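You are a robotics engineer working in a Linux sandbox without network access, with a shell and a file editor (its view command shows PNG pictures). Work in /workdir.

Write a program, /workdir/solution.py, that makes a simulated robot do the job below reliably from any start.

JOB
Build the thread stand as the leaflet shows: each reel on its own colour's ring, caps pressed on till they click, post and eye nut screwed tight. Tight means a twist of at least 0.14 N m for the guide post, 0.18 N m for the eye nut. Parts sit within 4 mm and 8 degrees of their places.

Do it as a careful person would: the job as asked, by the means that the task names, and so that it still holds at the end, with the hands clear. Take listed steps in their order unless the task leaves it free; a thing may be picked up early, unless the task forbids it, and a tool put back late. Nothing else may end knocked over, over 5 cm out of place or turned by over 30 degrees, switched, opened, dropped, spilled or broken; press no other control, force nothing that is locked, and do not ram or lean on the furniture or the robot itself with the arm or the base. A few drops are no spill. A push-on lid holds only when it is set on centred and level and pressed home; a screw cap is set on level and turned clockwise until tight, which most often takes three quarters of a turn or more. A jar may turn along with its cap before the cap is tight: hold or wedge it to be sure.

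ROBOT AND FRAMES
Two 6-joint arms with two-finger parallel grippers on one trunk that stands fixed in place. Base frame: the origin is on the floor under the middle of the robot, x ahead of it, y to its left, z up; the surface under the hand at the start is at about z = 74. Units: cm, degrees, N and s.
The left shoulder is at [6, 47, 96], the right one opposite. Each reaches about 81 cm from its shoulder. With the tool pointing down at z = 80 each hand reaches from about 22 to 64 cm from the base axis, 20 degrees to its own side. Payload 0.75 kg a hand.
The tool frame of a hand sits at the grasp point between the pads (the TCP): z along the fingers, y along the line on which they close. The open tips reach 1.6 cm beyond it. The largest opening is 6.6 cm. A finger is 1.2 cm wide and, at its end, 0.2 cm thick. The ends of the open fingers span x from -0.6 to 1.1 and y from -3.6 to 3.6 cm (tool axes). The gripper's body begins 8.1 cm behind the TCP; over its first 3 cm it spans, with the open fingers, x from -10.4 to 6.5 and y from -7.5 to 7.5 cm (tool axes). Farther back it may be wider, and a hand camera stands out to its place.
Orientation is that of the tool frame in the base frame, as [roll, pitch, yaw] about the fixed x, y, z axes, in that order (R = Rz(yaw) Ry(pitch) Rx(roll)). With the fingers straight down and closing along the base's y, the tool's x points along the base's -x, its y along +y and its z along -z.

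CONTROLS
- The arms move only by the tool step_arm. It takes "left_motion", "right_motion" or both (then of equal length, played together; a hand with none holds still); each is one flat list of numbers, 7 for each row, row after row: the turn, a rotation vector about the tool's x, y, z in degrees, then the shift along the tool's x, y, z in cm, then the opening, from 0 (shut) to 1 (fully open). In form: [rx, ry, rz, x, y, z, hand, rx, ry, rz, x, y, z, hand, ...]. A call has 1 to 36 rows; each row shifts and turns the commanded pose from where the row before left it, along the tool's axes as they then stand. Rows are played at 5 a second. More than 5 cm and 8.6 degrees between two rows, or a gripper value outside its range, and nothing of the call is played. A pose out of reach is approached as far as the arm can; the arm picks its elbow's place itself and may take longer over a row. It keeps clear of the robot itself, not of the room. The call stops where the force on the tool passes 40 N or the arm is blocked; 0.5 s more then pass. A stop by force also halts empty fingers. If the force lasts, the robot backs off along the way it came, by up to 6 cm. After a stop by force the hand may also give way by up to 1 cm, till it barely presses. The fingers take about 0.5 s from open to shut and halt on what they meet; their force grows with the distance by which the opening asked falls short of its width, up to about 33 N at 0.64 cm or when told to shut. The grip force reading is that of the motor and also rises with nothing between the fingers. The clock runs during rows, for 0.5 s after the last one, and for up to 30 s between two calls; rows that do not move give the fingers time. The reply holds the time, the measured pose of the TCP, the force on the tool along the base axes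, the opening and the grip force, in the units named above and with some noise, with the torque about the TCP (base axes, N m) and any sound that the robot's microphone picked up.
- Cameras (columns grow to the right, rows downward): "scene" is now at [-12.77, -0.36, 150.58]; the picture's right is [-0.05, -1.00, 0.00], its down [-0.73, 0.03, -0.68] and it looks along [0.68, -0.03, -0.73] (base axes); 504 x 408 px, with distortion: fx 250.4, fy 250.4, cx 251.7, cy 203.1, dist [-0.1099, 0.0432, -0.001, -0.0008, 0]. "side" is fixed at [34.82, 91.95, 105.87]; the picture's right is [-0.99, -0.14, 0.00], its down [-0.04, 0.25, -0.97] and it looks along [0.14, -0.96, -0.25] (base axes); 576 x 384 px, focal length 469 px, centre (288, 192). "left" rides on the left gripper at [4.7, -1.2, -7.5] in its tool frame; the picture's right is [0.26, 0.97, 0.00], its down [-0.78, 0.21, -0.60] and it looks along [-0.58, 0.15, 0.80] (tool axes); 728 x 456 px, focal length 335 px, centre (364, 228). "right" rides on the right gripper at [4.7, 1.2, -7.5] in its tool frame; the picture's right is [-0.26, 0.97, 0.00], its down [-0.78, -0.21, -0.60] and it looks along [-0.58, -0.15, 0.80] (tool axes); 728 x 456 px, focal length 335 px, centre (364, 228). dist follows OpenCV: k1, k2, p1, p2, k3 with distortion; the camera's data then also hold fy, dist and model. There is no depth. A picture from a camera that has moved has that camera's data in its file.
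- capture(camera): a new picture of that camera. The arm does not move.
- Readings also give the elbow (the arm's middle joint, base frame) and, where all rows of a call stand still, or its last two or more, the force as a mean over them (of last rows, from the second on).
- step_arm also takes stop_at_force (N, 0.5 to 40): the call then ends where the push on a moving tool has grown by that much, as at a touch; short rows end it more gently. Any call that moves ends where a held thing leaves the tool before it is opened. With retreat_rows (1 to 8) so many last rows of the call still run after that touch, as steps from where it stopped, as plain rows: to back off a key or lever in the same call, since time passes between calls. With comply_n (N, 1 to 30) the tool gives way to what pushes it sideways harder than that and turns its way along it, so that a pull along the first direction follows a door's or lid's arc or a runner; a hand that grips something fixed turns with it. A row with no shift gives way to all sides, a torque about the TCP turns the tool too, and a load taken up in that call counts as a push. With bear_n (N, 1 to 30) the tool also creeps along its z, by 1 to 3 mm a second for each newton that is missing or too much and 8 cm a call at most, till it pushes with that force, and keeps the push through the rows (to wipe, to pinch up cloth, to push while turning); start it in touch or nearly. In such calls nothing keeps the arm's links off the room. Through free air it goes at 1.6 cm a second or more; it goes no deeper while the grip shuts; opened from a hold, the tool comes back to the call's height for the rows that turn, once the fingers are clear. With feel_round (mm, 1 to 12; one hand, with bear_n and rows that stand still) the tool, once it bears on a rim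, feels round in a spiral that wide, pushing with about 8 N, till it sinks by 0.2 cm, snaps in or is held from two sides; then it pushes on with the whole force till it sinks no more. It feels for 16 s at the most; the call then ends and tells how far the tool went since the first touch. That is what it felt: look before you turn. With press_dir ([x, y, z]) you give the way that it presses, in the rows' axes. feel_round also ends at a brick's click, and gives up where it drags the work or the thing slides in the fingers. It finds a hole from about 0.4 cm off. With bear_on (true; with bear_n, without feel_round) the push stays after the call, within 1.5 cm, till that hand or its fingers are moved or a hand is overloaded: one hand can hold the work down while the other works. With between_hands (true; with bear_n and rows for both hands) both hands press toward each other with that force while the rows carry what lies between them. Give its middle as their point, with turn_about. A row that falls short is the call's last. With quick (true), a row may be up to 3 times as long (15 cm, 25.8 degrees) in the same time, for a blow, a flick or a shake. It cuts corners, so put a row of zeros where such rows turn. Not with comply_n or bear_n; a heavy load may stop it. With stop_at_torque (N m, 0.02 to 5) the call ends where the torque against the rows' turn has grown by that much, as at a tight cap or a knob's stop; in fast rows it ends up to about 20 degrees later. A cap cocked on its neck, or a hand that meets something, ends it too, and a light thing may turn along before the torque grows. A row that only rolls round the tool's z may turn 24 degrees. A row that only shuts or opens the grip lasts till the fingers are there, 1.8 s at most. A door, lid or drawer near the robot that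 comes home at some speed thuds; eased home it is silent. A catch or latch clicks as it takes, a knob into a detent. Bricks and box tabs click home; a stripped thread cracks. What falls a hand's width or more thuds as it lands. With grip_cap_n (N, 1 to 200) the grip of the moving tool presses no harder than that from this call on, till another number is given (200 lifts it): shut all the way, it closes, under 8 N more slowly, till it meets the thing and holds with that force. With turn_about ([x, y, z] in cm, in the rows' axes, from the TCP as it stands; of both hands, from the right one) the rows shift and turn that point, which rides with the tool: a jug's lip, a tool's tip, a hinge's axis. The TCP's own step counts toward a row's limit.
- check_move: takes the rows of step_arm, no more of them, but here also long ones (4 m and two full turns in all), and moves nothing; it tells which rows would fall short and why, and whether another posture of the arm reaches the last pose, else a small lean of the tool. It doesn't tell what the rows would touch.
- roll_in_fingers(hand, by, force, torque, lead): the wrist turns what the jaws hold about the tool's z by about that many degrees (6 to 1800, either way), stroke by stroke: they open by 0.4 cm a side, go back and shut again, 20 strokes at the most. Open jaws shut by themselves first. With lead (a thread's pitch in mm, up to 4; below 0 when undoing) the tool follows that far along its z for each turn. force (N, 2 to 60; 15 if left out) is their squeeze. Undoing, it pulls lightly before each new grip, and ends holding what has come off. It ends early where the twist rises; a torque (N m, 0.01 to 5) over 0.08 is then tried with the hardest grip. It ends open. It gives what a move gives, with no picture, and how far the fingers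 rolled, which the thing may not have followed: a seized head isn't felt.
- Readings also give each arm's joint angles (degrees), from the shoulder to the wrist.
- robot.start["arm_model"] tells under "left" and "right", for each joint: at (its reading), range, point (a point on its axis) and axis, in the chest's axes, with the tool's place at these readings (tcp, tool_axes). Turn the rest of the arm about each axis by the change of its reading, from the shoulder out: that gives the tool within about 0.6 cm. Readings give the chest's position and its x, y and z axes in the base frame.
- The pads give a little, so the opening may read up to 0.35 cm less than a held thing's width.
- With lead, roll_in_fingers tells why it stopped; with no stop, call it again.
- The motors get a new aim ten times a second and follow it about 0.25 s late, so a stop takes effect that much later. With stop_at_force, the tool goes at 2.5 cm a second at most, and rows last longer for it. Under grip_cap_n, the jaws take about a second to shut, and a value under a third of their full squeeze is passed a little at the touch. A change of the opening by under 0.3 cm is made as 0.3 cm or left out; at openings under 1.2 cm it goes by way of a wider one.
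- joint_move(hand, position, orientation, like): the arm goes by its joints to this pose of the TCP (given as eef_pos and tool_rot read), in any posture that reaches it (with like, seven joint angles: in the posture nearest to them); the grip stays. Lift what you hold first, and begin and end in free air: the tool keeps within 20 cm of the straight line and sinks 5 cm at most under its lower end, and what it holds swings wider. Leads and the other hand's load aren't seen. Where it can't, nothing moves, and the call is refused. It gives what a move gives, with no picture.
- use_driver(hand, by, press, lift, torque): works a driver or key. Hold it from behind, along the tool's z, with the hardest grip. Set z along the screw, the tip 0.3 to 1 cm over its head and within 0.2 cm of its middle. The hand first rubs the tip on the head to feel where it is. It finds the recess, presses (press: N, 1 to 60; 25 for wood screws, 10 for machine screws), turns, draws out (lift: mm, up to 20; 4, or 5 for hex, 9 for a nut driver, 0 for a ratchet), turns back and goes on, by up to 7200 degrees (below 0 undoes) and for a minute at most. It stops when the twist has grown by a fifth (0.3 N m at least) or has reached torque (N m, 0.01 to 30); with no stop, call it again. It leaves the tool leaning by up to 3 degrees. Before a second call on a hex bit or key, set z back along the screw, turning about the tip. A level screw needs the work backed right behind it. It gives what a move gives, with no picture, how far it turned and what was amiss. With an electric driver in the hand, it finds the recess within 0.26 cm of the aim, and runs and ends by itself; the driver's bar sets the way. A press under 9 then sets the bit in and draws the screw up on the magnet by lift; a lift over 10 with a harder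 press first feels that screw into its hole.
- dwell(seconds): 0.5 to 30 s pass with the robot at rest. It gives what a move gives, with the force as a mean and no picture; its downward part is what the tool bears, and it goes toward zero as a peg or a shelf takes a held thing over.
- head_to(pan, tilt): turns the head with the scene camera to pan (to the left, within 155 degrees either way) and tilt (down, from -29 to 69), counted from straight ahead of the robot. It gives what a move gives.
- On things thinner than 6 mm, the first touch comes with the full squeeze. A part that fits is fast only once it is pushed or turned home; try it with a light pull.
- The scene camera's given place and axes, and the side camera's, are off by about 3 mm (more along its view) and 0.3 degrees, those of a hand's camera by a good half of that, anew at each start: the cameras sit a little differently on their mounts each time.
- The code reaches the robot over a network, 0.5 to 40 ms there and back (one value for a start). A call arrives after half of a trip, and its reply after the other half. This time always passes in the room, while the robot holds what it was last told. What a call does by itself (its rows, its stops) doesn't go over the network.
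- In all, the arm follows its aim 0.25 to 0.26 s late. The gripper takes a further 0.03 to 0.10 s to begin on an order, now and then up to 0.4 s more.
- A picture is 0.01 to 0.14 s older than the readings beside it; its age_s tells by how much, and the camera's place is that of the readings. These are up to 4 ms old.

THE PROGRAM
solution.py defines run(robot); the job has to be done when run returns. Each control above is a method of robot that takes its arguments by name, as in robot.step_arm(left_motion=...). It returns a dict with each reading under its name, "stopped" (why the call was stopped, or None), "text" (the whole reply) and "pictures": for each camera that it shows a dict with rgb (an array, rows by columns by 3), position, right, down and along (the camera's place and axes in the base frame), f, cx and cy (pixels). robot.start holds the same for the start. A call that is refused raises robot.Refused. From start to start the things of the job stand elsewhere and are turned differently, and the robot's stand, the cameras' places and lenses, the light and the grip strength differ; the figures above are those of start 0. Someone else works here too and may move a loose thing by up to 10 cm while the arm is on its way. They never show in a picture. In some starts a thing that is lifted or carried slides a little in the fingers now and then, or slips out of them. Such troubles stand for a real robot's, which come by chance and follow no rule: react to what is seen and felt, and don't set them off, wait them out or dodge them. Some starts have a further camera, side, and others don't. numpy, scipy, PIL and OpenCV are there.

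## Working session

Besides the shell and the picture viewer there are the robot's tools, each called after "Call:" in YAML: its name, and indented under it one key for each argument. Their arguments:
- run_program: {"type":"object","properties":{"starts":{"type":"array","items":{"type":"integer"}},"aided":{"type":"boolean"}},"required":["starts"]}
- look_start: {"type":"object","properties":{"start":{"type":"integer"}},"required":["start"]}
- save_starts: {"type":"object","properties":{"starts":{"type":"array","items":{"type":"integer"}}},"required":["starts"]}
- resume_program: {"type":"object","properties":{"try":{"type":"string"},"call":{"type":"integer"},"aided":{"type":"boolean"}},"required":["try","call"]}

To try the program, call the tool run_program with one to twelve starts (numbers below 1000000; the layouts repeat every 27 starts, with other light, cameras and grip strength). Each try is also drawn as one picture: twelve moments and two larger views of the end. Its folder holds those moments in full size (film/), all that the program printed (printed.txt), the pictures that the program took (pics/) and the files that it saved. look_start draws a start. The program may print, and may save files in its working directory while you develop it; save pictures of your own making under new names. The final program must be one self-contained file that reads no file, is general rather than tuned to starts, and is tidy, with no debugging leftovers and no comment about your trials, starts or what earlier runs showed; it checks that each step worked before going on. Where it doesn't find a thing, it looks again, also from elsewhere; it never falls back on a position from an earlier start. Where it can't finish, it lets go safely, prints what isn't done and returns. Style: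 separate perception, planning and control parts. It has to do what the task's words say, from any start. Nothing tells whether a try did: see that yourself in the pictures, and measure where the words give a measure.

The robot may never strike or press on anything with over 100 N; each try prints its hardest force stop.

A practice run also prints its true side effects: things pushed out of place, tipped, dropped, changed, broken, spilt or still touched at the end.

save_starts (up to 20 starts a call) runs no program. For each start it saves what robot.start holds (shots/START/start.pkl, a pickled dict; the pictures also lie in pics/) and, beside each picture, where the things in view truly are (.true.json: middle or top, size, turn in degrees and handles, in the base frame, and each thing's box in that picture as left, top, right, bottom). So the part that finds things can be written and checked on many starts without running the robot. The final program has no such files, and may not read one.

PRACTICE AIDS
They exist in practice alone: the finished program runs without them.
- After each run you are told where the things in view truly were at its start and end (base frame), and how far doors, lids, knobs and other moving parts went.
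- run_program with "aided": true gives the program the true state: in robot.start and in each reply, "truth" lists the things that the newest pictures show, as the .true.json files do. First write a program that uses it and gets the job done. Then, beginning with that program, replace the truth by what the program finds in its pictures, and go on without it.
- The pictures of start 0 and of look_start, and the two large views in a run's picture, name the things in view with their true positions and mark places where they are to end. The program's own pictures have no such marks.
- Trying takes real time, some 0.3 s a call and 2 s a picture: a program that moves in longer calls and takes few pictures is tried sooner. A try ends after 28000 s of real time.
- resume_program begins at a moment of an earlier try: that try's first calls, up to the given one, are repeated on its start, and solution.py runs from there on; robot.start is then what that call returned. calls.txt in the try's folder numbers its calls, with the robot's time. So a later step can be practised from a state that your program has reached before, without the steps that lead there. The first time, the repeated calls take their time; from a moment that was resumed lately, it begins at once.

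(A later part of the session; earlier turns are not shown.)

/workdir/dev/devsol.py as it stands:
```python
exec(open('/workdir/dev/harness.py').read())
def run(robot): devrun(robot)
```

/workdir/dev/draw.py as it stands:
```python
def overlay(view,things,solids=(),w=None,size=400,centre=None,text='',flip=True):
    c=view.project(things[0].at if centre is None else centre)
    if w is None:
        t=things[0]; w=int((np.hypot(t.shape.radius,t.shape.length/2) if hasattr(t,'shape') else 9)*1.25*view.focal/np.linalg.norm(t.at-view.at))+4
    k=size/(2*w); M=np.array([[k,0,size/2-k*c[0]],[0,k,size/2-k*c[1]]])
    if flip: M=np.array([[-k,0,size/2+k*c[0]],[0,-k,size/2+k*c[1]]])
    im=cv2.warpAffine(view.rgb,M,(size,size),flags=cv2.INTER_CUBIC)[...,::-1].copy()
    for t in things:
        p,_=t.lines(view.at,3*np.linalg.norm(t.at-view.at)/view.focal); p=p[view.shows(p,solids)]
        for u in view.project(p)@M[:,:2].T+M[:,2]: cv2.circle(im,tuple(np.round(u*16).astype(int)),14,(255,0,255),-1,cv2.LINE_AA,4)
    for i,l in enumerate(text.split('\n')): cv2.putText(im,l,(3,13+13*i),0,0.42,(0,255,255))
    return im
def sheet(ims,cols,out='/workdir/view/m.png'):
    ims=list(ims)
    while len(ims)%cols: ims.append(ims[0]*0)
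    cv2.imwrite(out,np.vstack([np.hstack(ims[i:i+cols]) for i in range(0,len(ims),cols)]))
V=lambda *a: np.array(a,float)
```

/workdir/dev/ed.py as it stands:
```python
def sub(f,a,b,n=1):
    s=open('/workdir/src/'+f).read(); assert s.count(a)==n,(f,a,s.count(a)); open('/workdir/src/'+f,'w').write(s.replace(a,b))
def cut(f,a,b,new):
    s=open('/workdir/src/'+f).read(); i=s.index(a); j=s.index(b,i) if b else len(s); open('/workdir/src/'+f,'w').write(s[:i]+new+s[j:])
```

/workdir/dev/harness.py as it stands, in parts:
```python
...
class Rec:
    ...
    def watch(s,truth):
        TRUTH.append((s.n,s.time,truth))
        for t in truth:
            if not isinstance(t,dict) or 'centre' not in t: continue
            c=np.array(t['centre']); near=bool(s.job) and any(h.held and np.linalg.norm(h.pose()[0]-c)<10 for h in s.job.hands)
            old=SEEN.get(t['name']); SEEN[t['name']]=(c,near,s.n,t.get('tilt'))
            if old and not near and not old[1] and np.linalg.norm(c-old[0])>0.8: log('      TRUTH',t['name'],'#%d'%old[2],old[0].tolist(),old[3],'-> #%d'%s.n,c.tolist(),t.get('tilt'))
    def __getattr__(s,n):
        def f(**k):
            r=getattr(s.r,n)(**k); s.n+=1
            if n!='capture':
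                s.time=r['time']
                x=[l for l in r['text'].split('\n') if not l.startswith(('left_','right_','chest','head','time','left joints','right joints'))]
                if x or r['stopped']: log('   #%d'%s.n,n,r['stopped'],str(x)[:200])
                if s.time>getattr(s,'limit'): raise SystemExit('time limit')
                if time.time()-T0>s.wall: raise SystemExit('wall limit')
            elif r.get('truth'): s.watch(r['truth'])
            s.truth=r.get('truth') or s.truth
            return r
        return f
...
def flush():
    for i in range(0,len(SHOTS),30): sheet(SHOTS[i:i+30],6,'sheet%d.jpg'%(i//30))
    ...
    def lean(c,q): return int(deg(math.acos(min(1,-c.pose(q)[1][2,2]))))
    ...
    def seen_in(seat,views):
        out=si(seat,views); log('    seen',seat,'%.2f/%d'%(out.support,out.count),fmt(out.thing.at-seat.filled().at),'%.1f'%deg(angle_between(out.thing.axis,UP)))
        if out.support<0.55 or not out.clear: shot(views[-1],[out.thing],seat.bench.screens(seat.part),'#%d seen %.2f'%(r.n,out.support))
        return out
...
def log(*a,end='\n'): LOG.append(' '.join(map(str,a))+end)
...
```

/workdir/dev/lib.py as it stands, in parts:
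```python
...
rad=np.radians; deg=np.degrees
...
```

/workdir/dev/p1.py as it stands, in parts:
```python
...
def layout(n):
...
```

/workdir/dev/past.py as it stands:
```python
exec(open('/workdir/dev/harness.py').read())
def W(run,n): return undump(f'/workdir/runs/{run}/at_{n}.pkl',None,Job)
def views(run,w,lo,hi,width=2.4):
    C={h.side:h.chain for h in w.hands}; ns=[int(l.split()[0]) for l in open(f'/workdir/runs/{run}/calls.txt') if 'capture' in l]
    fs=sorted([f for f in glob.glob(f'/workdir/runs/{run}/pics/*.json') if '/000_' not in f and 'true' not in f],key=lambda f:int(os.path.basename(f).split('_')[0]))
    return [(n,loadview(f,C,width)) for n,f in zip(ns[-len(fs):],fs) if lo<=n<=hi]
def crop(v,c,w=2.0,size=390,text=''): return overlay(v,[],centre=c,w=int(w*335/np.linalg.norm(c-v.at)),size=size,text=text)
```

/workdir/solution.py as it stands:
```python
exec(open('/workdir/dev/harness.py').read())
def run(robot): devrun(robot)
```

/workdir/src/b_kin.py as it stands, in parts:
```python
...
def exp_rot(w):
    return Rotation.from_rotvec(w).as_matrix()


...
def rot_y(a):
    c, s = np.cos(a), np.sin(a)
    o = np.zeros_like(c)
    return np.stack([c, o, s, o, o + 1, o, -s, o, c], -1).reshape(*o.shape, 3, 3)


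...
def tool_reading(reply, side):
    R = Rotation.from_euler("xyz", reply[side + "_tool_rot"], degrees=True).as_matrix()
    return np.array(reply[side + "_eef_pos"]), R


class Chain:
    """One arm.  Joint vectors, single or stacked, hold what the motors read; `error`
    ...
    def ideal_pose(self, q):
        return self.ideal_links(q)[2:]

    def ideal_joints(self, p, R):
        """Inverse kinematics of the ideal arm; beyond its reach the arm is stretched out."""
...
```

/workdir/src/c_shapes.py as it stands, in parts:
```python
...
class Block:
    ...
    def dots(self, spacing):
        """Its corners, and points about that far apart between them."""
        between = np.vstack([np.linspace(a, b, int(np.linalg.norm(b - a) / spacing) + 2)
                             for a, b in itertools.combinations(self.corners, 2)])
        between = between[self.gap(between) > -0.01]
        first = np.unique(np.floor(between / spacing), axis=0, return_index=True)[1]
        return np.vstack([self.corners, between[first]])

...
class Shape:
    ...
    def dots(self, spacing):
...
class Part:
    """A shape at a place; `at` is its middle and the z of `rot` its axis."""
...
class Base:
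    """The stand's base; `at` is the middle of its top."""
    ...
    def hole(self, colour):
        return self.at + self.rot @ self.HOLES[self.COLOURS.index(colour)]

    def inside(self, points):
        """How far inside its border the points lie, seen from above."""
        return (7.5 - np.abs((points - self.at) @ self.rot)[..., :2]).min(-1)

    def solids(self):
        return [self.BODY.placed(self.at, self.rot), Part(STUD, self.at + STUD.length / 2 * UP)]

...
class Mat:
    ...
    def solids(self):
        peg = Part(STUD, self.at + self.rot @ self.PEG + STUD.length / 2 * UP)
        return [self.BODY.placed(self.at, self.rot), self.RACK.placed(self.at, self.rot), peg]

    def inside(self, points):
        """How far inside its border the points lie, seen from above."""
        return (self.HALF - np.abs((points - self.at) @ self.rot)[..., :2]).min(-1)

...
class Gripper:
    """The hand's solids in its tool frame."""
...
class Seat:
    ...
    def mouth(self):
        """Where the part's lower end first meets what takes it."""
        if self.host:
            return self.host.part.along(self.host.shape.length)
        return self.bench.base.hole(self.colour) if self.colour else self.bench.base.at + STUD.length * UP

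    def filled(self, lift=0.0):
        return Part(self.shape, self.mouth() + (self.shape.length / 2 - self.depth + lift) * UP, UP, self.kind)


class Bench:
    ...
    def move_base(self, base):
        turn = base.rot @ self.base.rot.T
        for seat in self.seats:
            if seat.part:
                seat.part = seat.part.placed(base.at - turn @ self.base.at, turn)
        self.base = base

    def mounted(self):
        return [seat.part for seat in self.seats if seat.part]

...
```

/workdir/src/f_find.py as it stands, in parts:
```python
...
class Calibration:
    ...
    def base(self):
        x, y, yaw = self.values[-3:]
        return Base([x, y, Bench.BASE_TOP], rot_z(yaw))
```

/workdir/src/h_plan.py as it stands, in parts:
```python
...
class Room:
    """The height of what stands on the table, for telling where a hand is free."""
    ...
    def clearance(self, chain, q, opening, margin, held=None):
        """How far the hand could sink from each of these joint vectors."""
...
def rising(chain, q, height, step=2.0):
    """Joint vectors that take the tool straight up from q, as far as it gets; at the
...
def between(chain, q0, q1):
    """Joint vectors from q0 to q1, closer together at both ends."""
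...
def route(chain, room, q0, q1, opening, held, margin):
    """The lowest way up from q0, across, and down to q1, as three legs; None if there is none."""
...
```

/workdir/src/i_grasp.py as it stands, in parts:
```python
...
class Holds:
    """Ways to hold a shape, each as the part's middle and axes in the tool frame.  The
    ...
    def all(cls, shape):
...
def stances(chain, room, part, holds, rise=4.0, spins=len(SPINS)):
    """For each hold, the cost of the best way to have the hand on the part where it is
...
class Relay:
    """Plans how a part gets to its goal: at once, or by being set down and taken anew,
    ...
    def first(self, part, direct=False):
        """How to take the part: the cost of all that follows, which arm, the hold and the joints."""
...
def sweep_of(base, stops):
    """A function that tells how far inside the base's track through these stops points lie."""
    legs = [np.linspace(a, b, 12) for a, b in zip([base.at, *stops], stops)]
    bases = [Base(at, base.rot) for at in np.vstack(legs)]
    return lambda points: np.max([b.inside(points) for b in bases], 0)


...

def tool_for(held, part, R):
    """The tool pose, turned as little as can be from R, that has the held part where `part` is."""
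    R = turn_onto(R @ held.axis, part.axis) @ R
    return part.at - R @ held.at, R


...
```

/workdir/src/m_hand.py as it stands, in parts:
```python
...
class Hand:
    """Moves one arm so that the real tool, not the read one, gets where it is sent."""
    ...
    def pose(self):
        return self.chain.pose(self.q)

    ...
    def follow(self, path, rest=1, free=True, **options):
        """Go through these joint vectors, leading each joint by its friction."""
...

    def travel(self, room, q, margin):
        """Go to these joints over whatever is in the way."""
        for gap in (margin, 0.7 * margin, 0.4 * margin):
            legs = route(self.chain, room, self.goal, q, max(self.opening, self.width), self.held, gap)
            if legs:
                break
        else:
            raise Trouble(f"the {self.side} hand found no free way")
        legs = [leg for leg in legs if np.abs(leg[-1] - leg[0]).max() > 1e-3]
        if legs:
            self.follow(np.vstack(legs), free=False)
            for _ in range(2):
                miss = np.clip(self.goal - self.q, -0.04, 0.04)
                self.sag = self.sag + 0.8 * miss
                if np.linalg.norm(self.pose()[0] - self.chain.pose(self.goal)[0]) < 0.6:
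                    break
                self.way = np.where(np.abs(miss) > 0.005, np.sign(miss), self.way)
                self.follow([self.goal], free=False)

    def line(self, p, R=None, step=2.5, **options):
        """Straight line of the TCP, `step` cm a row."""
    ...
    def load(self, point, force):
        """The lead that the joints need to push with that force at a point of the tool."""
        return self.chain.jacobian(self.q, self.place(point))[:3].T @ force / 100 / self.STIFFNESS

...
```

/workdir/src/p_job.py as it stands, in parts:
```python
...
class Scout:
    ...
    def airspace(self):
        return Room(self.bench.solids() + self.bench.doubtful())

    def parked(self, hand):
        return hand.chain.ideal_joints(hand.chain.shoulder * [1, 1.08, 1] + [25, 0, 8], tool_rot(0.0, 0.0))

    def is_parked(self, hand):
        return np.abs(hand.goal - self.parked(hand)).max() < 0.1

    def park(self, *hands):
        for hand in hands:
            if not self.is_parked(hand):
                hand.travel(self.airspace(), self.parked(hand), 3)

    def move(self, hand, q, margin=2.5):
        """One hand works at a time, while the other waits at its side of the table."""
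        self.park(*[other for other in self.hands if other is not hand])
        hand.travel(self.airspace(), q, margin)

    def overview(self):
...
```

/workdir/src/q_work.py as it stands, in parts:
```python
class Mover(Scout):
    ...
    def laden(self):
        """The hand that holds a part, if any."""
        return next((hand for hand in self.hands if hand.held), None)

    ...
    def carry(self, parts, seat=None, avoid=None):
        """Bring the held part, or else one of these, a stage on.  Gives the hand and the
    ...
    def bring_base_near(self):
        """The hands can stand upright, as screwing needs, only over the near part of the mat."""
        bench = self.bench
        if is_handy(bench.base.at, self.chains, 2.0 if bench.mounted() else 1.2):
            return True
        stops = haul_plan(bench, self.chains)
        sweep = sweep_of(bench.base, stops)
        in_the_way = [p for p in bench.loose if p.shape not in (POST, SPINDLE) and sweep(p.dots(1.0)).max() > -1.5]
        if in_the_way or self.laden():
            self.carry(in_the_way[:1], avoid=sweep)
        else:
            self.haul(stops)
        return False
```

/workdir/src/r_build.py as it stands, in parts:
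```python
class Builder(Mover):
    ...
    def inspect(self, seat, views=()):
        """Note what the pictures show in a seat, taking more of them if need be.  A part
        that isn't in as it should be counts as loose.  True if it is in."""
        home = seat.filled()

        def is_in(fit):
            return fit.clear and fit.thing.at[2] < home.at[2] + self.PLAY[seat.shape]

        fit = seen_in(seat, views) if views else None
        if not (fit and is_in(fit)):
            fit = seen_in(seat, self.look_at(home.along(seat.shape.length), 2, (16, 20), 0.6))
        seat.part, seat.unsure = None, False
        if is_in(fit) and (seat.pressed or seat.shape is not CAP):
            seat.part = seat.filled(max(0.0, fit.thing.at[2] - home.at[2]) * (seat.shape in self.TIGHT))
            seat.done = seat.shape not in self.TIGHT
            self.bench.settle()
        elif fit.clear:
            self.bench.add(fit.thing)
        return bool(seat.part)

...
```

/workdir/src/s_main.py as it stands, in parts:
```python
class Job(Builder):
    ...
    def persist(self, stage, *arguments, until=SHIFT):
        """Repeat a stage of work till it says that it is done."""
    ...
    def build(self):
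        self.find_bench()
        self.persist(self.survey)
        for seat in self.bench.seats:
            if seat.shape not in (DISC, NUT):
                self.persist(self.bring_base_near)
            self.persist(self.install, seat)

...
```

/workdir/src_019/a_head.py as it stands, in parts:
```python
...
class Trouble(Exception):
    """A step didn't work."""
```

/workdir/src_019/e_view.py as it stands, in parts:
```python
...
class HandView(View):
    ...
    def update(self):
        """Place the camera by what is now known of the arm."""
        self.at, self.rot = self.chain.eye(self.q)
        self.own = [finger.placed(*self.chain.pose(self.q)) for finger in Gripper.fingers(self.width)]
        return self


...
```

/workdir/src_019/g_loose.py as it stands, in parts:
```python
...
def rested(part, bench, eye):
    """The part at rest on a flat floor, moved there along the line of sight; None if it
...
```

```bash
cd /workdir; sed -n 20,28p dev/exp.py; cat dev/lib.py; cat dev/p1.py | head -30; python - <<'E'
import pickle
d=pickle.load(open('/workdir/shots/0/start.pkl','rb')); print(d['text'][:300]); print({k:type(v) for k,v in d['pictures']['left'].items()})
E
```

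```text
    return r,H['left'],H['right']
def T(az,lean): return tool_rot(rad(az),rad(lean))
def V(*a): return np.array(a,float)
def truth(r,name,cam='scene'):
    t=r.capture(camera=cam); t=t.get('truth') or r.dwell(seconds=0.5)['truth']
    return [(x['name'],x['centre'],x['yaw'],x['tilt']) for x in t if name in x['name']]
G=V(0.45,0,1.1)
def at(h,pt,R,step=3.0,trim=False,off=G,**k):
    ok=h.line(pt-R@off,R,step,**k)
import glob, sys, pickle, time, os
for _f in sorted(glob.glob('/workdir/src/[a-z]_*.py')): exec(compile(open(_f).read(),_f,'exec'))
np.set_printoptions(precision=2,suppress=True,linewidth=200)
rad=np.radians; deg=np.degrees
exec(open('/workdir/dev/draw.py').read())
exec(open('/workdir/dev/data.py').read())
import json
KIND.update({'spindle':'spindle','guide post':'post'})
def layout(n):
    T={}
    for m in (n,n+27):
        for f in glob.glob(f'/workdir/shots/{m}/pics/*.true.json'):
            for t in json.load(open(f))['things']:
                if not any(np.linalg.norm(V(*t['centre'])-k)<1.2 for k in T): T[tuple(t['centre'])]=t
    T=list(T.values()); st=pickle.load(open(f'/workdir/shots/{n}/start.pkl','rb')); chains=[Chain(st,s) for s in SIDES]
    tb=[t for t in T if t['name']=='thread stand base'][0]; tp=[t for t in T if t['name']=='guide post'][0]
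    mat=Mat(V(tp['centre'][0]-7,tp['centre'][1]+14,75.1),np.eye(3)); base=Base(V(*tb['centre'][:2],78.3),rot_z(rad(tb['yaw']+90)))
    p=st['pictures']['scene']; B=Bench(mat,base,[Block([(mat.at[0]+17+b,y,74+u) for b,u in ((-0.5,0),(5,31),(20,31),(20,0)) for y in (-26,26)])]); B.loose=B.stocked()
    for t in T:
        k=KIND.get(t['name'])
        if k in (None,'spindle','post'): continue
        ax=(rot_z(rad(t['yaw']))@rot_y(rad(t['tilt'])))[:,2]; part=Part(KINDS[k][0],t['centre'],ax,k)
        if 5<t['tilt']<85 or 95<t['tilt']<175:
            best=None
            for h in (0,90,180,270) if part.shape is not REEL else (0,180):
                c=Part(part.shape,t['centre'],(rot_z(rad(t['yaw']+h))@rot_y(rad(t['tilt'])))[:,2],k); d=c.dots(0.3); g=(d[:,2]-B.floor(d)).min()
                if best is None or g>best[0]: best=(g,c)
            part=best[1]
        B.loose.append(part)
    return chains,B
def lean(c,q): R=c.pose(q)[1]; return int(deg(math.acos(min(1,-R[2,2]))))
def carry(chains,B,part,seat,avoid=None):
    o=''
    for i in range(5):
        r=Relay(chains,B,part,seat,avoid); cost,arm,hold,q=r.first(part)
time: 0.0
left_eef_pos: [27.84, 8.07, 105.89]
left_tool_rot: [178.8, -0.6, 179.8]
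left_ft_force: [0.0, 0.2, -0.2]
left_moment: [-0.03, 0.0, 0.01]
left_grip_width: 6.6
left_gripper_force: 0.0
left_joint angles: [60.7, 18.7, 0.0, 64.8, 0.0, 97.8, 60.5]
left_elbow: [13.5, 33.7, 122.51]
right_eef_pos: [
{'position': <class 'numpy.ndarray'>, 'right': <class 'numpy.ndarray'>, 'down': <class 'numpy.ndarray'>, 'along': <class 'numpy.ndarray'>, 'f': <class 'float'>, 'cx': <class 'float'>, 'cy': <class 'float'>, 'age_s': <class 'float'>, 'rgb': <class 'numpy.ndarray'>}
```

```bash
cd /workdir; sed -n 30,60p dev/p1.py; cat > dev/mock.py <<'E'
exec(open('/workdir/dev/harness.py').read())
exec(open('/workdir/dev/p1.py').read().split('def lean(')[0].split('\n',1)[1])
import types
class Mock:
    class Refused(Exception): pass
    def __init__(s,st):
        s.start=st; s.r={k:v for k,v in st.items() if k!='pictures'}; s.c={x:Chain(st,x) for x in SIDES}
        s.cmd={x:tool_reading(st,x) for x in SIDES}; s.q={x:s.c[x].ideal_joints(*s.cmd[x]) for x in SIDES}; s.grip=0.72; s.tw=0.1; s.floor=None
    def step_arm(s,**k):
        side='left' if 'left_motion' in k else 'right'; rows=np.reshape(k[side+'_motion'],(-1,7)); c=s.c[side]; p,R=s.cmd[side]; text=''
        assert 1<=len(rows)<=36; m=3 if k.get('quick') else 1
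        for row in rows:
            assert np.linalg.norm(row[:3])<=8.6*m and np.linalg.norm(row[3:6])<=5*m and 0<=row[6]<=1,row
            p,R=p+R@row[3:6],R@exp_rot(rad(row[:3])); a=c.ideal_joints(p,R); s.q[side]=np.clip(s.q[side],a-Hand.FRICTION,a+Hand.FRICTION)
            if np.linalg.norm(c.ideal_pose(a)[0]-p)>0.3: text='out of reach'
        s.cmd[side]=(p,R); P,Q=c.ideal_pose(s.q[side])
        if text: s.cmd[side]=(P,Q)
        s.r=dict(s.r,**{side+'_eef_pos':P,side+'_tool_rot':Rotation.from_matrix(Q).as_euler('xyz',degrees=True),side+'_grip_width':6.6*row[6] or s.grip,side+'_moment':-s.tw*Q[:,2],'text':text,'time':s.r['time']+0.2*len(rows)+0.5})
        return s.r
class F:
    def __init__(s,t,*a): s.thing=t; s.support=0.9; s.count=200; s.clear=True
def go(n,slide=0):
    chains,B=layout(n); st=pickle.load(open(f'/workdir/shots/{n}/start.pkl','rb')); m=Mock(st); g=globals(); rng=np.random.default_rng(n); C=collections.Counter()
    class J(Job):
        def find_bench(s):
            s.bench=B
            for h in s.hands: h.follow(between(h.chain,h.goal,s.parked(h)))
        def survey(s): return True
        def refit_base(s,v): pass
        def relocate_base(s): pass
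        def study(s,p): log('study'); return []
        def hunt(s): raise SystemExit('hunt')
        def take(s,h,p,*a): m.grip=2*p.shape.radius-0.1; C[p.kind]+=1; Job.take(s,h,p,*a); m.grip=0.72 if not B.mounted() and False else m.grip
        def haul(s,st): m.grip=0.72; Job.haul(s,st)
        def stroke(s,h,sh,*a): C['st']+=1; m.tw=0.1 if C['st']%5 else 0.5; o=Job.stroke(s,h,sh,*a); m.tw=0.1; return o
        def push_in(s,h,seat,rim): return Job.push_in(s,h,seat,rim and rim+0.3)
    Hand.look=lambda h:types.SimpleNamespace(at=h.chain.eye(h.q)[0],q=h.q,chain=h.chain)
    def held_in(v,held,doubt):
        if slide and doubt>0.1:
            T=rot_y(rng.normal()*0.07*(0.3 if held.shape is POST else 1)); return Part(held.shape,Gripper.PAD+T@(held.at-Gripper.PAD)+rng.normal(size=3)*[0.08,0,0.08],T@held.axis,held.kind)
        return held
    g.update(Fit=F,follow_up=lambda p,v,b,*a:F(rested(p,b,p.at+UP) or p),held_in=held_in,seen_in=lambda seat,v:F(seat.filled()))
    out=[]; g['print']=lambda *a:out.append(' '.join(map(str,a))[9:70]); t=time.process_time(); j=J(m)
    try: j.build(); j.persist(j.leave,until=np.inf)
    except (Trouble,SystemExit) as e: out.append('GIVEUP %s'%e)
    sys.stdout.write('%d t%d cpu%d rss%d takes %s %s\n'%(n,m.r['time'],time.process_time()-t,resource.getrusage(0).ru_maxrss/1000,' '.join('%s%d'%(k[:2],v) for k,v in C.items()),out)); sys.stdout.flush()
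for n in eval(sys.argv[1]): go(n,int(sys.argv[2]))
E
export OMP_NUM_THREADS=1; time python dev/mock.py [0] 0
```

```text
        r=Relay(chains,B,part,seat,avoid); cost,arm,hold,q=r.first(part)
        if not np.isfinite(cost): return o+' NONE',None
        q2,rest=r.then(chains[arm],hold); B.loose.remove(part)
        o+=('%.1f'%cost if i==0 else '')+'LR'[arm]+'%d>%d'%(lean(chains[arm],q),lean(chains[arm],q2))
        if rest is None: seat.part=seat.filled(); return o,seat.part
        part=Part(rest.shape,rest.at,rest.axis,part.kind); B.loose.append(part)
        if seat is None: return o,part
    return o+' LOOP',None
if __name__=='__main__':
  for n in map(int,sys.argv[1].split(',')):
    t0=time.time(); chains,B=layout(n); stops=haul_plan(B,chains); sw=sweep_of(B.base,stops); o=[]
    for p in [p for p in B.loose if p.shape not in (POST,SPINDLE) and sw(p.dots(1.0)).max()>-1.5]:
        o.append('clear '+p.kind+':'+carry(chains,B,p,None,sw)[0])
    B.move_base(Base(stops[-1],B.base.rot))
    for step in B.steps:
        for seat in sorted(step,key=lambda s:-np.linalg.norm(s.mouth()-chains[0].shoulder)):
            C=[p for p in B.loose if p.kind==seat.kind]
            if not C: o.append(seat.kind+':?'); seat.part=seat.filled(); continue
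            p=max(C,key=lambda p:p.at[1]); o.append(seat.kind[:3]+':'+carry(chains,B,p,seat)[0]); seat.part=seat.filled()
    print(n,[s[:2].round().tolist() for s in stops],' '.join(o),'%.0fs'%(time.time()-t0),flush=True)Traceback (most recent call last):
  File "/workdir/dev/mock.py", line 2, in <module>
    exec(open('/workdir/dev/p1.py').read().split('def lean(')[0].split('\n',1)[1])
    ~~~~^^^^^^^^^^^^^^^^^^^^^^^^^^^^^^^^^^^^^^^^^^^^^^^^^^^^^^^^^^^^^^^^^^^^^^^^^^
  File "<string>", line 2, in <module>
NameError: name 'KIND' is not defined. Did you mean: 'KINDS'?

real	0m0.665s
user	0m0.461s
sys	0m0.072s
```

```bash
cd /workdir; sed -i "s|^exec(open('/workdir/dev/p1.py').read().split('def lean(')\[0\].split('\\\\n',1)\[1\])|exec(open('/workdir/dev/p1.py').read().split('def lean(')[0])|" dev/mock.py; head -3 dev/mock.py; export OMP_NUM_THREADS=1; time python dev/mock.py [0] 0
```

```text
exec(open('/workdir/dev/harness.py').read())
exec(open('/workdir/dev/p1.py').read().split('def lean(')[0])
import types
0 t841 cpu45 rss268 takes te2 sp4 gr2 bl1 si2 ca4 po1 st10 di1 nu2 []
real	0m45.977s
user	0m45.017s
sys	0m0.944s
```

```bash
cd /workdir; export OMP_NUM_THREADS=1; (python dev/mock.py "range(1,27,2)" 1 > /tmp/m1.txt 2>&1 &) ; cat > dev/r2.py <<'E'
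exec(open('/workdir/dev/past.py').read())
for run in ('019_start202','019_start203','019_start204'):
  ns=sorted(int(f.split('_')[-1][:-4]) for f in glob.glob(f'/workdir/runs/{run}/at_*.pkl'))[:17]
  w0=W(run,ns[0]); VS=dict(views(run,w0,0,ns[-1],4.0))
  for n in ns[1:]:
    w=W(run,n); v=VS[max(k for k in VS if k<=n)]
    if w.laden() or not isinstance(v,HandView): continue
    o=[]
    for seat in w.bench.seats:
        seat.bench=w.bench
        if seat.part or seat.host and not seat.host.part: continue
        if seat.shape is CAP and not [s for s in w.bench.seats if s.shape is REEL and s.colour==seat.colour][0].part: continue
        if seat.shape is NUT and not w.bench.seats[-2].part: continue
        f=seen_in(seat,[v])
        if f.count>25 and f.support>0.25: o.append('%s %.2f/%d z%.1f'%(seat.kind,f.support,f.count,f.thing.at[2]-seat.filled().at[2]))
    if o: print(run[-3:],n,o)
E
python dev/r2.py
```

```text
202 416 ['cap 0.36/91 z-0.1']
202 455 ['teal 0.32/139 z0.5']
202 494 ['teal 0.25/161 z0.8', 'cap 0.52/55 z-0.0', 'cap 0.31/90 z-0.1']
202 530 ['cap 0.25/36 z-0.2', 'cap 0.25/66 z0.0']
202 561 ['cap 0.25/53 z-0.0']
202 676 ['post 0.48/86 z-0.1']
203 193 ['spindle 0.26/52 z0.1', 'spindle 0.33/57 z-0.0', 'green 0.25/124 z-0.3']
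203 264 ['post 0.25/167 z-0.1']
203 345 ['teal 0.29/173 z0.3']
203 426 ['silver 0.32/182 z0.1']
203 463 ['cap 0.36/48 z-0.1', 'cap 0.40/64 z0.4', 'cap 0.37/92 z0.4']
203 525 ['cap 0.26/46 z0.0']
203 809 ['nut 0.35/31 z-0.9']
204 310 ['blue 0.35/67 z0.2']
204 346 ['cap 0.25/91 z0.0']
204 366 ['teal 0.41/52 z0.0']
204 435 ['cap 0.28/73 z0.1']
204 468 ['cap 0.35/44 z0.1', 'cap 0.29/90 z0.3', 'post 0.36/163 z0.1']
```

```bash
cd /workdir; cat runs/019_start20*/log.txt | grep "    seen" | sed -E 's/ +seen (spindle|[a-z]+ reel|cap|guide post|tension disc|eye nut)[^0-9]*([0-9.]+)\/.*/\1 \2/' | sed 's/.* reel/reel/;s/ /_/g;s/_0/ 0/' | sort | awk '{a[$1]=a[$1]" "$2} END{for(k in a)print k,a[k]}'; sleep 420; cat /tmp/m1.txt
```

```text
spindle  0.61 0.64 0.65 0.65 0.66 0.68 0.69 0.69 0.70 0.71 0.71 0.71 0.72 0.72 0.73 0.74 0.74 0.75 0.75 0.76 0.76 0.76 0.78 0.78 0.80 0.81 0.82 0.84
eye_nut  0.35 0.52 0.54 0.62 0.62 0.63 0.66 0.67 0.67 0.69 0.71 0.74 0.74 0.75 0.75
guide_post  0.55 0.56 0.57 0.61 0.63 0.63 0.65 0.65 0.69 0.69 0.70 0.74
cap  0.72 0.75 0.75 0.75 0.76 0.76 0.76 0.76 0.77 0.78 0.78 0.78 0.80 0.81 0.81 0.82 0.82 0.83 0.83 0.84 0.84 0.85
tension_disc  0.65 0.76 0.77 0.88
reel  0.63 0.67 0.71 0.71 0.73 0.75 0.76 0.80 0.81 0.81 0.81 0.82 0.82 0.82 0.83 0.84 0.84 0.85 0.85 0.86 0.86 0.86 0.87 0.90
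1 t819 cpu59 rss264 takes sp4 gr1 te1 bl1 si1 ca5 po1 st10 di1 nu3 ['the right hand found no free way.', 'the right hand found no free way.', 'the right hand found no free way.']
3 t791 cpu56 rss275 takes ca5 sp4 gr1 bl1 si1 te2 po1 st10 di1 nu2 []
5 t877 cpu62 rss281 takes te2 si2 ca5 sp4 gr1 bl1 po1 st10 di1 nu3 []
7 t790 cpu43 rss284 takes si2 sp4 gr1 bl1 te1 ca4 po1 st10 di1 nu2 []
9 t797 cpu38 rss284 takes si2 sp4 te1 gr1 bl1 ca5 po1 st10 di1 nu2 []
11 t789 cpu43 rss284 takes ca5 sp4 gr1 te1 bl1 si1 po1 st10 di1 nu3 []
13 t831 cpu45 rss290 takes te2 ca5 sp4 gr1 bl1 si1 po1 st10 di1 nu3 []
15 t909 cpu65 rss294 takes te2 ca8 sp4 gr1 bl1 si1 po1 st10 di1 nu2 []
```

```bash
cd /workdir; export OMP_NUM_THREADS=1; python - <<'E'
exec(open('dev/ed.py').read())
sub('r_build.py','''        def is_in(fit):
            return fit.clear and fit.thing.at[2] < home.at[2] + self.PLAY[seat.shape]
''','''        def is_there(fit):
            return fit.clear and (seat.pressed or fit.support > 0.55)

        def is_in(fit):
            return is_there(fit) and fit.thing.at[2] < home.at[2] + self.PLAY[seat.shape]
''')
sub('r_build.py','''        elif fit.clear:
            self.bench.add''','''        elif is_there(fit):
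            self.bench.add''')
s=open('dev/mock.py').read()
s=s.replace("    Hand.look=","""        def move(s,h,q,*a):
            try: Job.move(s,h,q,*a)
            except Trouble:
                R=s.airspace(); sys.stdout.write('NOWAY %s %s from %s lean %d to %s lean %d ups %s\\n'%(h.side,h.held and h.held.kind,h.pose()[0],deg(math.acos(-h.pose()[1][2,2])),h.chain.pose(q)[0],deg(math.acos(-h.chain.pose(q)[1][2,2])),[[(int(h.chain.pose(l[-1])[0][2]),round(float(R.clearance(h.chain,l[-1:],4,1.0,h.held)[0]),1)) for l in (rising(h.chain,x,k) for k in (0,5,13,22))] for x in (h.goal,q)])); raise
    Hand.look=""")
open('dev/mock.py','w').write(s)
E
python dev/mock.py [1] 1; cat /tmp/m1.txt | tail -5
```

```text
NOWAY right green from [ 65.52 -32.02  79.93] lean 42 to [ 39.23 -11.82  92.  ] lean 47 ups [[(79, 0.4), (84, 5.4), (92, 13.4), (101, 22.4)], [(91, 2.2), (96, 7.2), (104, 15.2), (113, 24.2)]]
NOWAY right green from [ 65.49 -32.02  82.88] lean 42 to [ 39.23 -11.82  92.  ] lean 47 ups [[(82, 3.5), (87, 8.5), (95, 16.5), (104, 25.5)], [(91, 2.2), (96, 7.2), (104, 15.2), (113, 24.2)]]
NOWAY right green from [ 65.5  -32.02  85.9 ] lean 42 to [ 39.23 -11.82  92.  ] lean 47 ups [[(85, 6.4), (90, 11.4), (98, 19.4), (107, 28.4)], [(91, 2.2), (96, 7.2), (104, 15.2), (113, 24.2)]]
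1 t819 cpu52 rss264 takes sp4 gr1 te1 bl1 si1 ca5 po1 st10 di1 nu3 ['the right hand found no free way.', 'the right hand found no free way.', 'the right hand found no free way.']
9 t797 cpu38 rss284 takes si2 sp4 te1 gr1 bl1 ca5 po1 st10 di1 nu2 []
11 t789 cpu43 rss284 takes ca5 sp4 gr1 te1 bl1 si1 po1 st10 di1 nu3 []
13 t831 cpu45 rss290 takes te2 ca5 sp4 gr1 bl1 si1 po1 st10 di1 nu3 []
15 t909 cpu65 rss294 takes te2 ca8 sp4 gr1 bl1 si1 po1 st10 di1 nu2 []
17 t514 cpu106 rss294 takes si2 gr2 sp4 te1 bl2 ca3 ['no hand can get at the cap.', 'no hand can get at the cap.', 'no hand can get at the cap.', 'no hand can get at the cap.', 'no hand can get at the cap.', 'no hand can get at the cap.', 'no hand can get at the cap.', 'no hand can get at the cap.', 'no hand can get at the cap.', 'no hand can get at the cap.', 'GIVEUP no hand can get at the cap']
```

```bash
cd /workdir; export OMP_NUM_THREADS=1; python dev/p1.py 17; cat > dev/p2.py <<'E'
exec(open('/workdir/dev/p1.py').read().split('def lean(')[0])
chains,B=layout(int(sys.argv[1])); print(B.mat.at,B.base.at)
for p in B.loose:
    if p.shape in (CAP,NUT,DISC,REEL):
        room=Room(B.solids(p)); H=Holds.all(p.shape); c=[stances(ch,room,p,H)[0] for ch in chains]
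        print(p.kind,p.at,p.axis,[(np.isfinite(x).sum(),round((x+H.cost).min(),2)) for x in c])
E
python dev/p2.py 17; tail -4 /tmp/m1.txt | cut -c1-300
```

```text
17 [[36.0, 4.0], [36.0, -3.0]] clear silver:0.5R42>48 clear green:0.6R47>42 spi:0.8L18>18 spi:0.5L11>12 spi:0.5L0>0 spi:0.4L0>0 gre:0.0R0>0 blu:0.8L36>53 tea:1.3R42>48 sil:0.0R0>0 cap:0.8L18>24 cap:0.4L12>11 cap: NONE cap: NONE pos:0.8R0>0 dis:1.1R0>0 nut:0.1R0>0 34s
[44.5  2.5 75.1] [46.   3.8 78.3]
teal [ 33.2 -26.   76.5] [0.99 0.12 0.  ] [(np.int64(0), np.float64(inf)), (np.int64(148), np.float64(0.01))]
silver [31.9  5.6 76.5] [0.89 0.45 0.  ] [(np.int64(129), np.float64(0.09)), (np.int64(79), np.float64(0.03))]
blue [37.5 31.7 76.5] [0.99 0.12 0.  ] [(np.int64(149), np.float64(0.01)), (np.int64(0), np.float64(inf))]
green [32.5 -2.1 76.5] [0.99 0.12 0.  ] [(np.int64(112), np.float64(0.07)), (np.int64(120), np.float64(0.04))]
disc [ 53.8 -23.3  75.5] [0. 0. 1.] [(np.int64(0), np.float64(inf)), (np.int64(17), np.float64(1.11))]
cap [41.9 22.  75.7] [0. 0. 1.] [(np.int64(66), np.float64(0.13)), (np.int64(0), np.float64(inf))]
cap [51.9 38.2 75.2] [0.3  0.49 0.82] [(np.int64(67), np.float64(0.45)), (np.int64(0), np.float64(inf))]
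cap [47.  -9.9 75.7] [0. 0. 1.] [(np.int64(1), np.float64(2.62)), (np.int64(31), np.float64(0.45))]
cap [ 50.4 -36.6  74.6] [0. 0. 1.] [(np.int64(0), np.float64(inf)), (np.int64(64), np.float64(0.13))]
nut [ 44.6 -35.1  75.6] [0. 0. 1.] [(np.int64(0), np.float64(inf)), (np.int64(67), np.float64(0.06))]
13 t831 cpu45 rss290 takes te2 ca5 sp4 gr1 bl1 si1 po1 st10 di1 nu3 []
15 t909 cpu65 rss294 takes te2 ca8 sp4 gr1 bl1 si1 po1 st10 di1 nu2 []
17 t514 cpu106 rss294 takes si2 gr2 sp4 te1 bl2 ca3 ['no hand can get at the cap.', 'no hand can get at the cap.', 'no hand can get at the cap.', 'no hand can get at the cap.', 'no hand can get at the cap.', 'no hand can get at the cap.', 'no hand can get at the cap.', 'no hand can get at the cap.',
19 t847 cpu43 rss294 takes te2 ca5 sp4 gr1 bl2 si1 po1 st10 di1 nu2 []
```

```bash
cd /workdir; export OMP_NUM_THREADS=1; cat > dev/p3.py <<'E'
exec(open('/workdir/dev/p1.py').read().split('def lean(')[0])
chains,B=layout(17); B.loose=[p for p in B.loose if p.shape not in (REEL,SPINDLE)]
B.move_base(Base(V(36,-3,78.3),B.base.rot)); print(deg(B.base.yaw))
for s in B.seats[:8]: s.part=s.filled()
for s in B.seats[8:12]:
    for p in B.loose:
        if p.shape is CAP:
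            r=Relay(chains,B,p,s); print(s,s.mouth(),p.at,r.ahead.min(1),len(r.spots),r.first(p)[:2])
    s.part=s.filled()
E
python dev/p3.py
```

```text
-86.0
cap on the green reel [40.49 -6.91 85.15] [41.9 22.  75.7] [0.31 0.  ] 6 (np.float64(0.916099301400039), np.int64(0))
cap on the green reel [40.49 -6.91 85.15] [51.9 38.2 75.2] [0.31 0.  ] 6 (np.float64(0.8354870097368547), np.int64(0))
cap on the green reel [40.49 -6.91 85.15] [47.  -9.9 75.7] [0.31 0.  ] 6 (np.float64(inf), np.int64(0))
cap on the green reel [40.49 -6.91 85.15] [ 50.4 -36.6  74.6] [0.31 0.  ] 6 (np.float64(0.1342484252625367), np.int64(1))
cap on the teal reel [39.91  1.49 85.15] [41.9 22.  75.7] [0.02 0.08] 6 (np.float64(0.2163444416129811), np.int64(0))
cap on the teal reel [39.91  1.49 85.15] [51.9 38.2 75.2] [0.02 0.08] 6 (np.float64(0.7797669965405556), np.int64(0))
cap on the teal reel [39.91  1.49 85.15] [47.  -9.9 75.7] [0.02 0.08] 6 (np.float64(inf), np.int64(0))
cap on the teal reel [39.91  1.49 85.15] [ 50.4 -36.6  74.6] [0.02 0.08] 6 (np.float64(0.37669536874163945), np.int64(1))
cap on the blue reel [32.09 -7.49 85.15] [41.9 22.  75.7] [0.08 0.  ] 6 (np.float64(0.39262641000614307), np.int64(0))
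cap on the blue reel [32.09 -7.49 85.15] [51.9 38.2 75.2] [0.08 0.  ] 6 (np.float64(0.7858483695729009), np.int64(0))
cap on the blue reel [32.09 -7.49 85.15] [47.  -9.9 75.7] [0.08 0.  ] 6 (np.float64(inf), np.int64(0))
cap on the blue reel [32.09 -7.49 85.15] [ 50.4 -36.6  74.6] [0.08 0.  ] 6 (np.float64(0.13441901176641752), np.int64(1))
cap on the silver reel [31.51  0.91 85.15] [41.9 22.  75.7] [0. 0.] 6 (np.float64(0.13445748974815183), np.int64(0))
cap on the silver reel [31.51  0.91 85.15] [51.9 38.2 75.2] [0. 0.] 6 (np.float64(0.779549528848599), np.int64(0))
cap on the silver reel [31.51  0.91 85.15] [47.  -9.9 75.7] [0. 0.] 6 (np.float64(inf), np.int64(0))
cap on the silver reel [31.51  0.91 85.15] [ 50.4 -36.6  74.6] [0. 0.] 6 (np.float64(0.13429916334733483), np.int64(1))
```

```bash
cd /workdir; export OMP_NUM_THREADS=1; python - <<'E'
exec(open('dev/ed.py').read())
sub('i_grasp.py','''def tool_for(''','''def in_the_way(bench, chains, stops):
    """The loose parts that the base would push on its way through these stops, or hem in
    at the last one once its reels are on; and a function that tells where they may not go."""
    sweep, end = sweep_of(bench.base, stops), Base(stops[-1], bench.base.rot)
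    stand = end.solids() + [Part(REEL, end.hole(colour) + 4.3 * UP) for colour in Base.COLOURS]

    def is_hemmed_in(part):
        room, holds = Room(bench.solids(part, bench.base, *bench.mounted()) + stand), Holds.all(part.shape)
        return min((stances(chain, room, part, holds)[0] + holds.cost).min() for chain in chains) > 1.6

    parts = [part for part in bench.loose if part.shape not in (POST, SPINDLE)
             and (sweep(part.dots(1.0)).max() > -1.5 or end.inside(part.at) > -6 and is_hemmed_in(part))]
    return parts, lambda points: np.maximum(sweep(points), end.inside(points) + 2.5)


def tool_for(''')
cut('q_work.py','        sweep = sweep_of(bench.base, stops)','            self.haul(stops)','''        parts, avoid = in_the_way(bench, self.chains, stops)
        if parts or self.laden():
            self.carry(parts[:1], avoid=avoid)
        else:
''')
cut('m_hand.py','    def travel(','        legs = [leg for','''    def travel(self, room, q, margin):
        """Go to these joints over whatever is in the way.  False if no free way is found."""
        for gap in (margin, 0.7 * margin, 0.4 * margin):
            legs = route(self.chain, room, self.goal, q, max(self.opening, self.width), self.held, gap)
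            if legs:
                break
        else:
            return False
''')
sub('m_hand.py','''                self.follow([self.goal], free=False)
''','''                self.follow([self.goal], free=False)
        return True
''')
sub('p_job.py','''            if not self.is_parked(hand):
                hand.travel(self.airspace(), self.parked(hand), 3)
''','''            if not (self.is_parked(hand) or hand.travel(self.airspace(), self.parked(hand), 3)):
                raise Trouble(f"the {hand.side} hand found no free way back")
''')
sub('p_job.py','''        hand.travel(self.airspace(), q, margin)
''','''        if not hand.travel(self.airspace(), q, margin):
            self.park(hand)
            if not hand.travel(self.airspace(), q, margin):
                raise Trouble(f"the {hand.side} hand found no free way")
''')
E
python dev/lint.py; cut -c1-250 /tmp/m1.txt | tail -3; pkill -f mock.py; (python dev/mock.py "[17,1]+list(range(0,14,2))+[21,23,25]" 1 > /tmp/m1.txt 2>&1 &); timeout 570 python dev/mock.py "range(14,27,2)" 1 | cut -c1-300; cut -c1-300 /tmp/m1.txt
```

```text
undefined set()
unused {'run'}
unknown attrs set()
lines 2422 long [1830]
19 t847 cpu43 rss294 takes te2 ca5 sp4 gr1 bl2 si1 po1 st10 di1 nu2 []
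21 t823 cpu50 rss300 takes sp4 gr1 bl1 si1 te1 ca6 po1 st10 di1 nu2 []
23 t811 cpu38 rss308 takes ca5 sp4 gr1 bl1 si1 te1 po1 st10 di1 nu2 []
14 t874 cpu44 rss263 takes te2 si2 gr3 sp4 bl1 ca4 po1 st10 di1 nu2 []
16 t825 cpu45 rss277 takes si3 sp4 bl2 gr1 te2 ca4 po1 st10 di1 nu2 []
18 t758 cpu31 rss277 takes sp4 gr1 bl1 si1 te1 ca4 po1 st10 di1 nu2 []
20 t831 cpu48 rss279 takes te3 gr2 sp4 bl1 si1 ca4 po1 st10 di1 nu2 []
22 t802 cpu39 rss280 takes si2 gr2 sp4 bl1 te1 ca4 po1 st10 di1 nu2 []
24 t767 cpu37 rss285 takes sp4 si1 bl2 te1 gr1 ca4 po1 st10 di1 nu2 []
26 t843 cpu52 rss285 takes te2 ca5 sp4 gr1 bl1 si1 po1 st10 di1 nu2 []
17 t873 cpu49 rss270 takes si2 gr2 ca5 sp5 te2 bl1 po1 st10 di1 nu1 []
1 t811 cpu45 rss270 takes sp4 gr1 te1 bl1 si1 ca5 po1 st10 di1 nu3 []
0 t853 cpu44 rss274 takes te2 sp4 gr2 bl1 si2 ca4 po1 st10 di1 nu2 []
2 t766 cpu32 rss284 takes sp4 bl1 si1 gr1 te1 ca4 po1 st10 di1 nu2 []
4 t773 cpu35 rss284 takes sp5 si1 bl1 te1 gr1 ca4 po1 st10 di1 nu2 []
6 t959 cpu60 rss284 takes te3 si3 gr2 sp4 bl2 ca6 po1 st10 di1 nu2 []
```

```bash
cd /workdir; python - <<'E'
s=open('dev/harness.py').read()
i=s.index("            c=np.array(t['centre']); near="); j=s.index("    def __getattr__(s,n):")
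s=s[:i]+"""            c=np.array(t['centre']); old=SEEN.setdefault(t['name'],[])
            if all(np.linalg.norm(c-o)>0.8 for o in old):
                old.append(c); near=bool(s.job) and any(np.linalg.norm(h.pose()[0]-c)<10 and h.held for h in s.job.hands)
                if not near and s.job and len(s.job.album)>8 and s.job.bench.base.inside(c)<0 and all(np.linalg.norm(p.at-c)>0.8 for p in s.job.bench.loose+s.job.bench.lost): log('      TRUTH #%d'%s.n,t['name'],c.tolist(),t.get('tilt'))
"""+s[j:]
s=s.replace("            elif r.get('truth'): s.watch(r['truth'])","""            elif r.get('truth'):
                try: s.watch(r['truth'])
                except Exception as e: log('watch',repr(e))""")
s=s.replace("            s.truth=r.get('truth') or s.truth\n","            if n!='capture' and r.get('truth') and TRUTH[-1:] and r['truth']!=TRUTH[-1][2] or n!='capture' and r.get('truth') and not TRUTH:\n                try: s.watch(r['truth'])\n                except Exception as e: log('watch',repr(e))\n")
open('dev/harness.py','w').write(s)
E
sed -n 1,32p dev/harness.py; sleep 200; cut -c1-200 /tmp/m1.txt | tail -6; pkill -f mock.py; cp dev/devsol.py solution.py
```

```text
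exec(open('/workdir/dev/lib.py').read())
import traceback,time,resource
T0=time.time(); TRUTH=[]; SEEN={}
class Rec:
    def __init__(s,robot): s.r=robot; s.start=robot.start; s.Refused=robot.Refused; s.n=0; s.truth=None; s.time=0; s.log=[]; s.limit=1e9
    wall=1e9; job=None
    def watch(s,truth):
        TRUTH.append((s.n,s.time,truth))
        for t in truth:
            if not isinstance(t,dict) or 'centre' not in t: continue
            c=np.array(t['centre']); old=SEEN.setdefault(t['name'],[])
            if all(np.linalg.norm(c-o)>0.8 for o in old):
                old.append(c); near=bool(s.job) and any(np.linalg.norm(h.pose()[0]-c)<10 and h.held for h in s.job.hands)
                if not near and s.job and len(s.job.album)>8 and s.job.bench.base.inside(c)<0 and all(np.linalg.norm(p.at-c)>0.8 for p in s.job.bench.loose+s.job.bench.lost): log('      TRUTH #%d'%s.n,t['name'],c.tolist(),t.get('tilt'))
    def __getattr__(s,n):
        def f(**k):
            r=getattr(s.r,n)(**k); s.n+=1
            if n!='capture':
                s.time=r['time']
                x=[l for l in r['text'].split('\n') if not l.startswith(('left_','right_','chest','head','time','left joints','right joints'))]
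                if x or r['stopped']: log('   #%d'%s.n,n,r['stopped'],str(x)[:200])
                if s.time>getattr(s,'limit'): raise SystemExit('time limit')
                if time.time()-T0>s.wall: raise SystemExit('wall limit')
            elif r.get('truth'):
                try: s.watch(r['truth'])
                except Exception as e: log('watch',repr(e))
            if n!='capture' and r.get('truth') and TRUTH[-1:] and r['truth']!=TRUTH[-1][2] or n!='capture' and r.get('truth') and not TRUTH:
                try: s.watch(r['truth'])
                except Exception as e: log('watch',repr(e))
            return r
        return f
def fmt(v): return '['+' '.join('%.2f'%x for x in v)+']'
6 t959 cpu60 rss284 takes te3 si3 gr2 sp4 bl2 ca6 po1 st10 di1 nu2 []
8 t864 cpu54 rss284 takes gr2 ca5 sp4 bl1 si1 te1 po1 st10 di1 nu3 []
10 t879 cpu51 rss285 takes te2 gr2 sp4 bl2 si1 ca5 po1 st10 di1 nu2 []
12 t806 cpu37 rss296 takes sp4 gr1 bl1 si1 te1 ca4 po1 st10 di1 nu3 []
21 t823 cpu44 rss296 takes sp4 gr1 bl1 si1 te1 ca6 po1 st10 di1 nu2 []
23 t810 cpu38 rss296 takes ca5 sp4 gr1 bl1 si1 te1 po1 st10 di1 nu2 []
```

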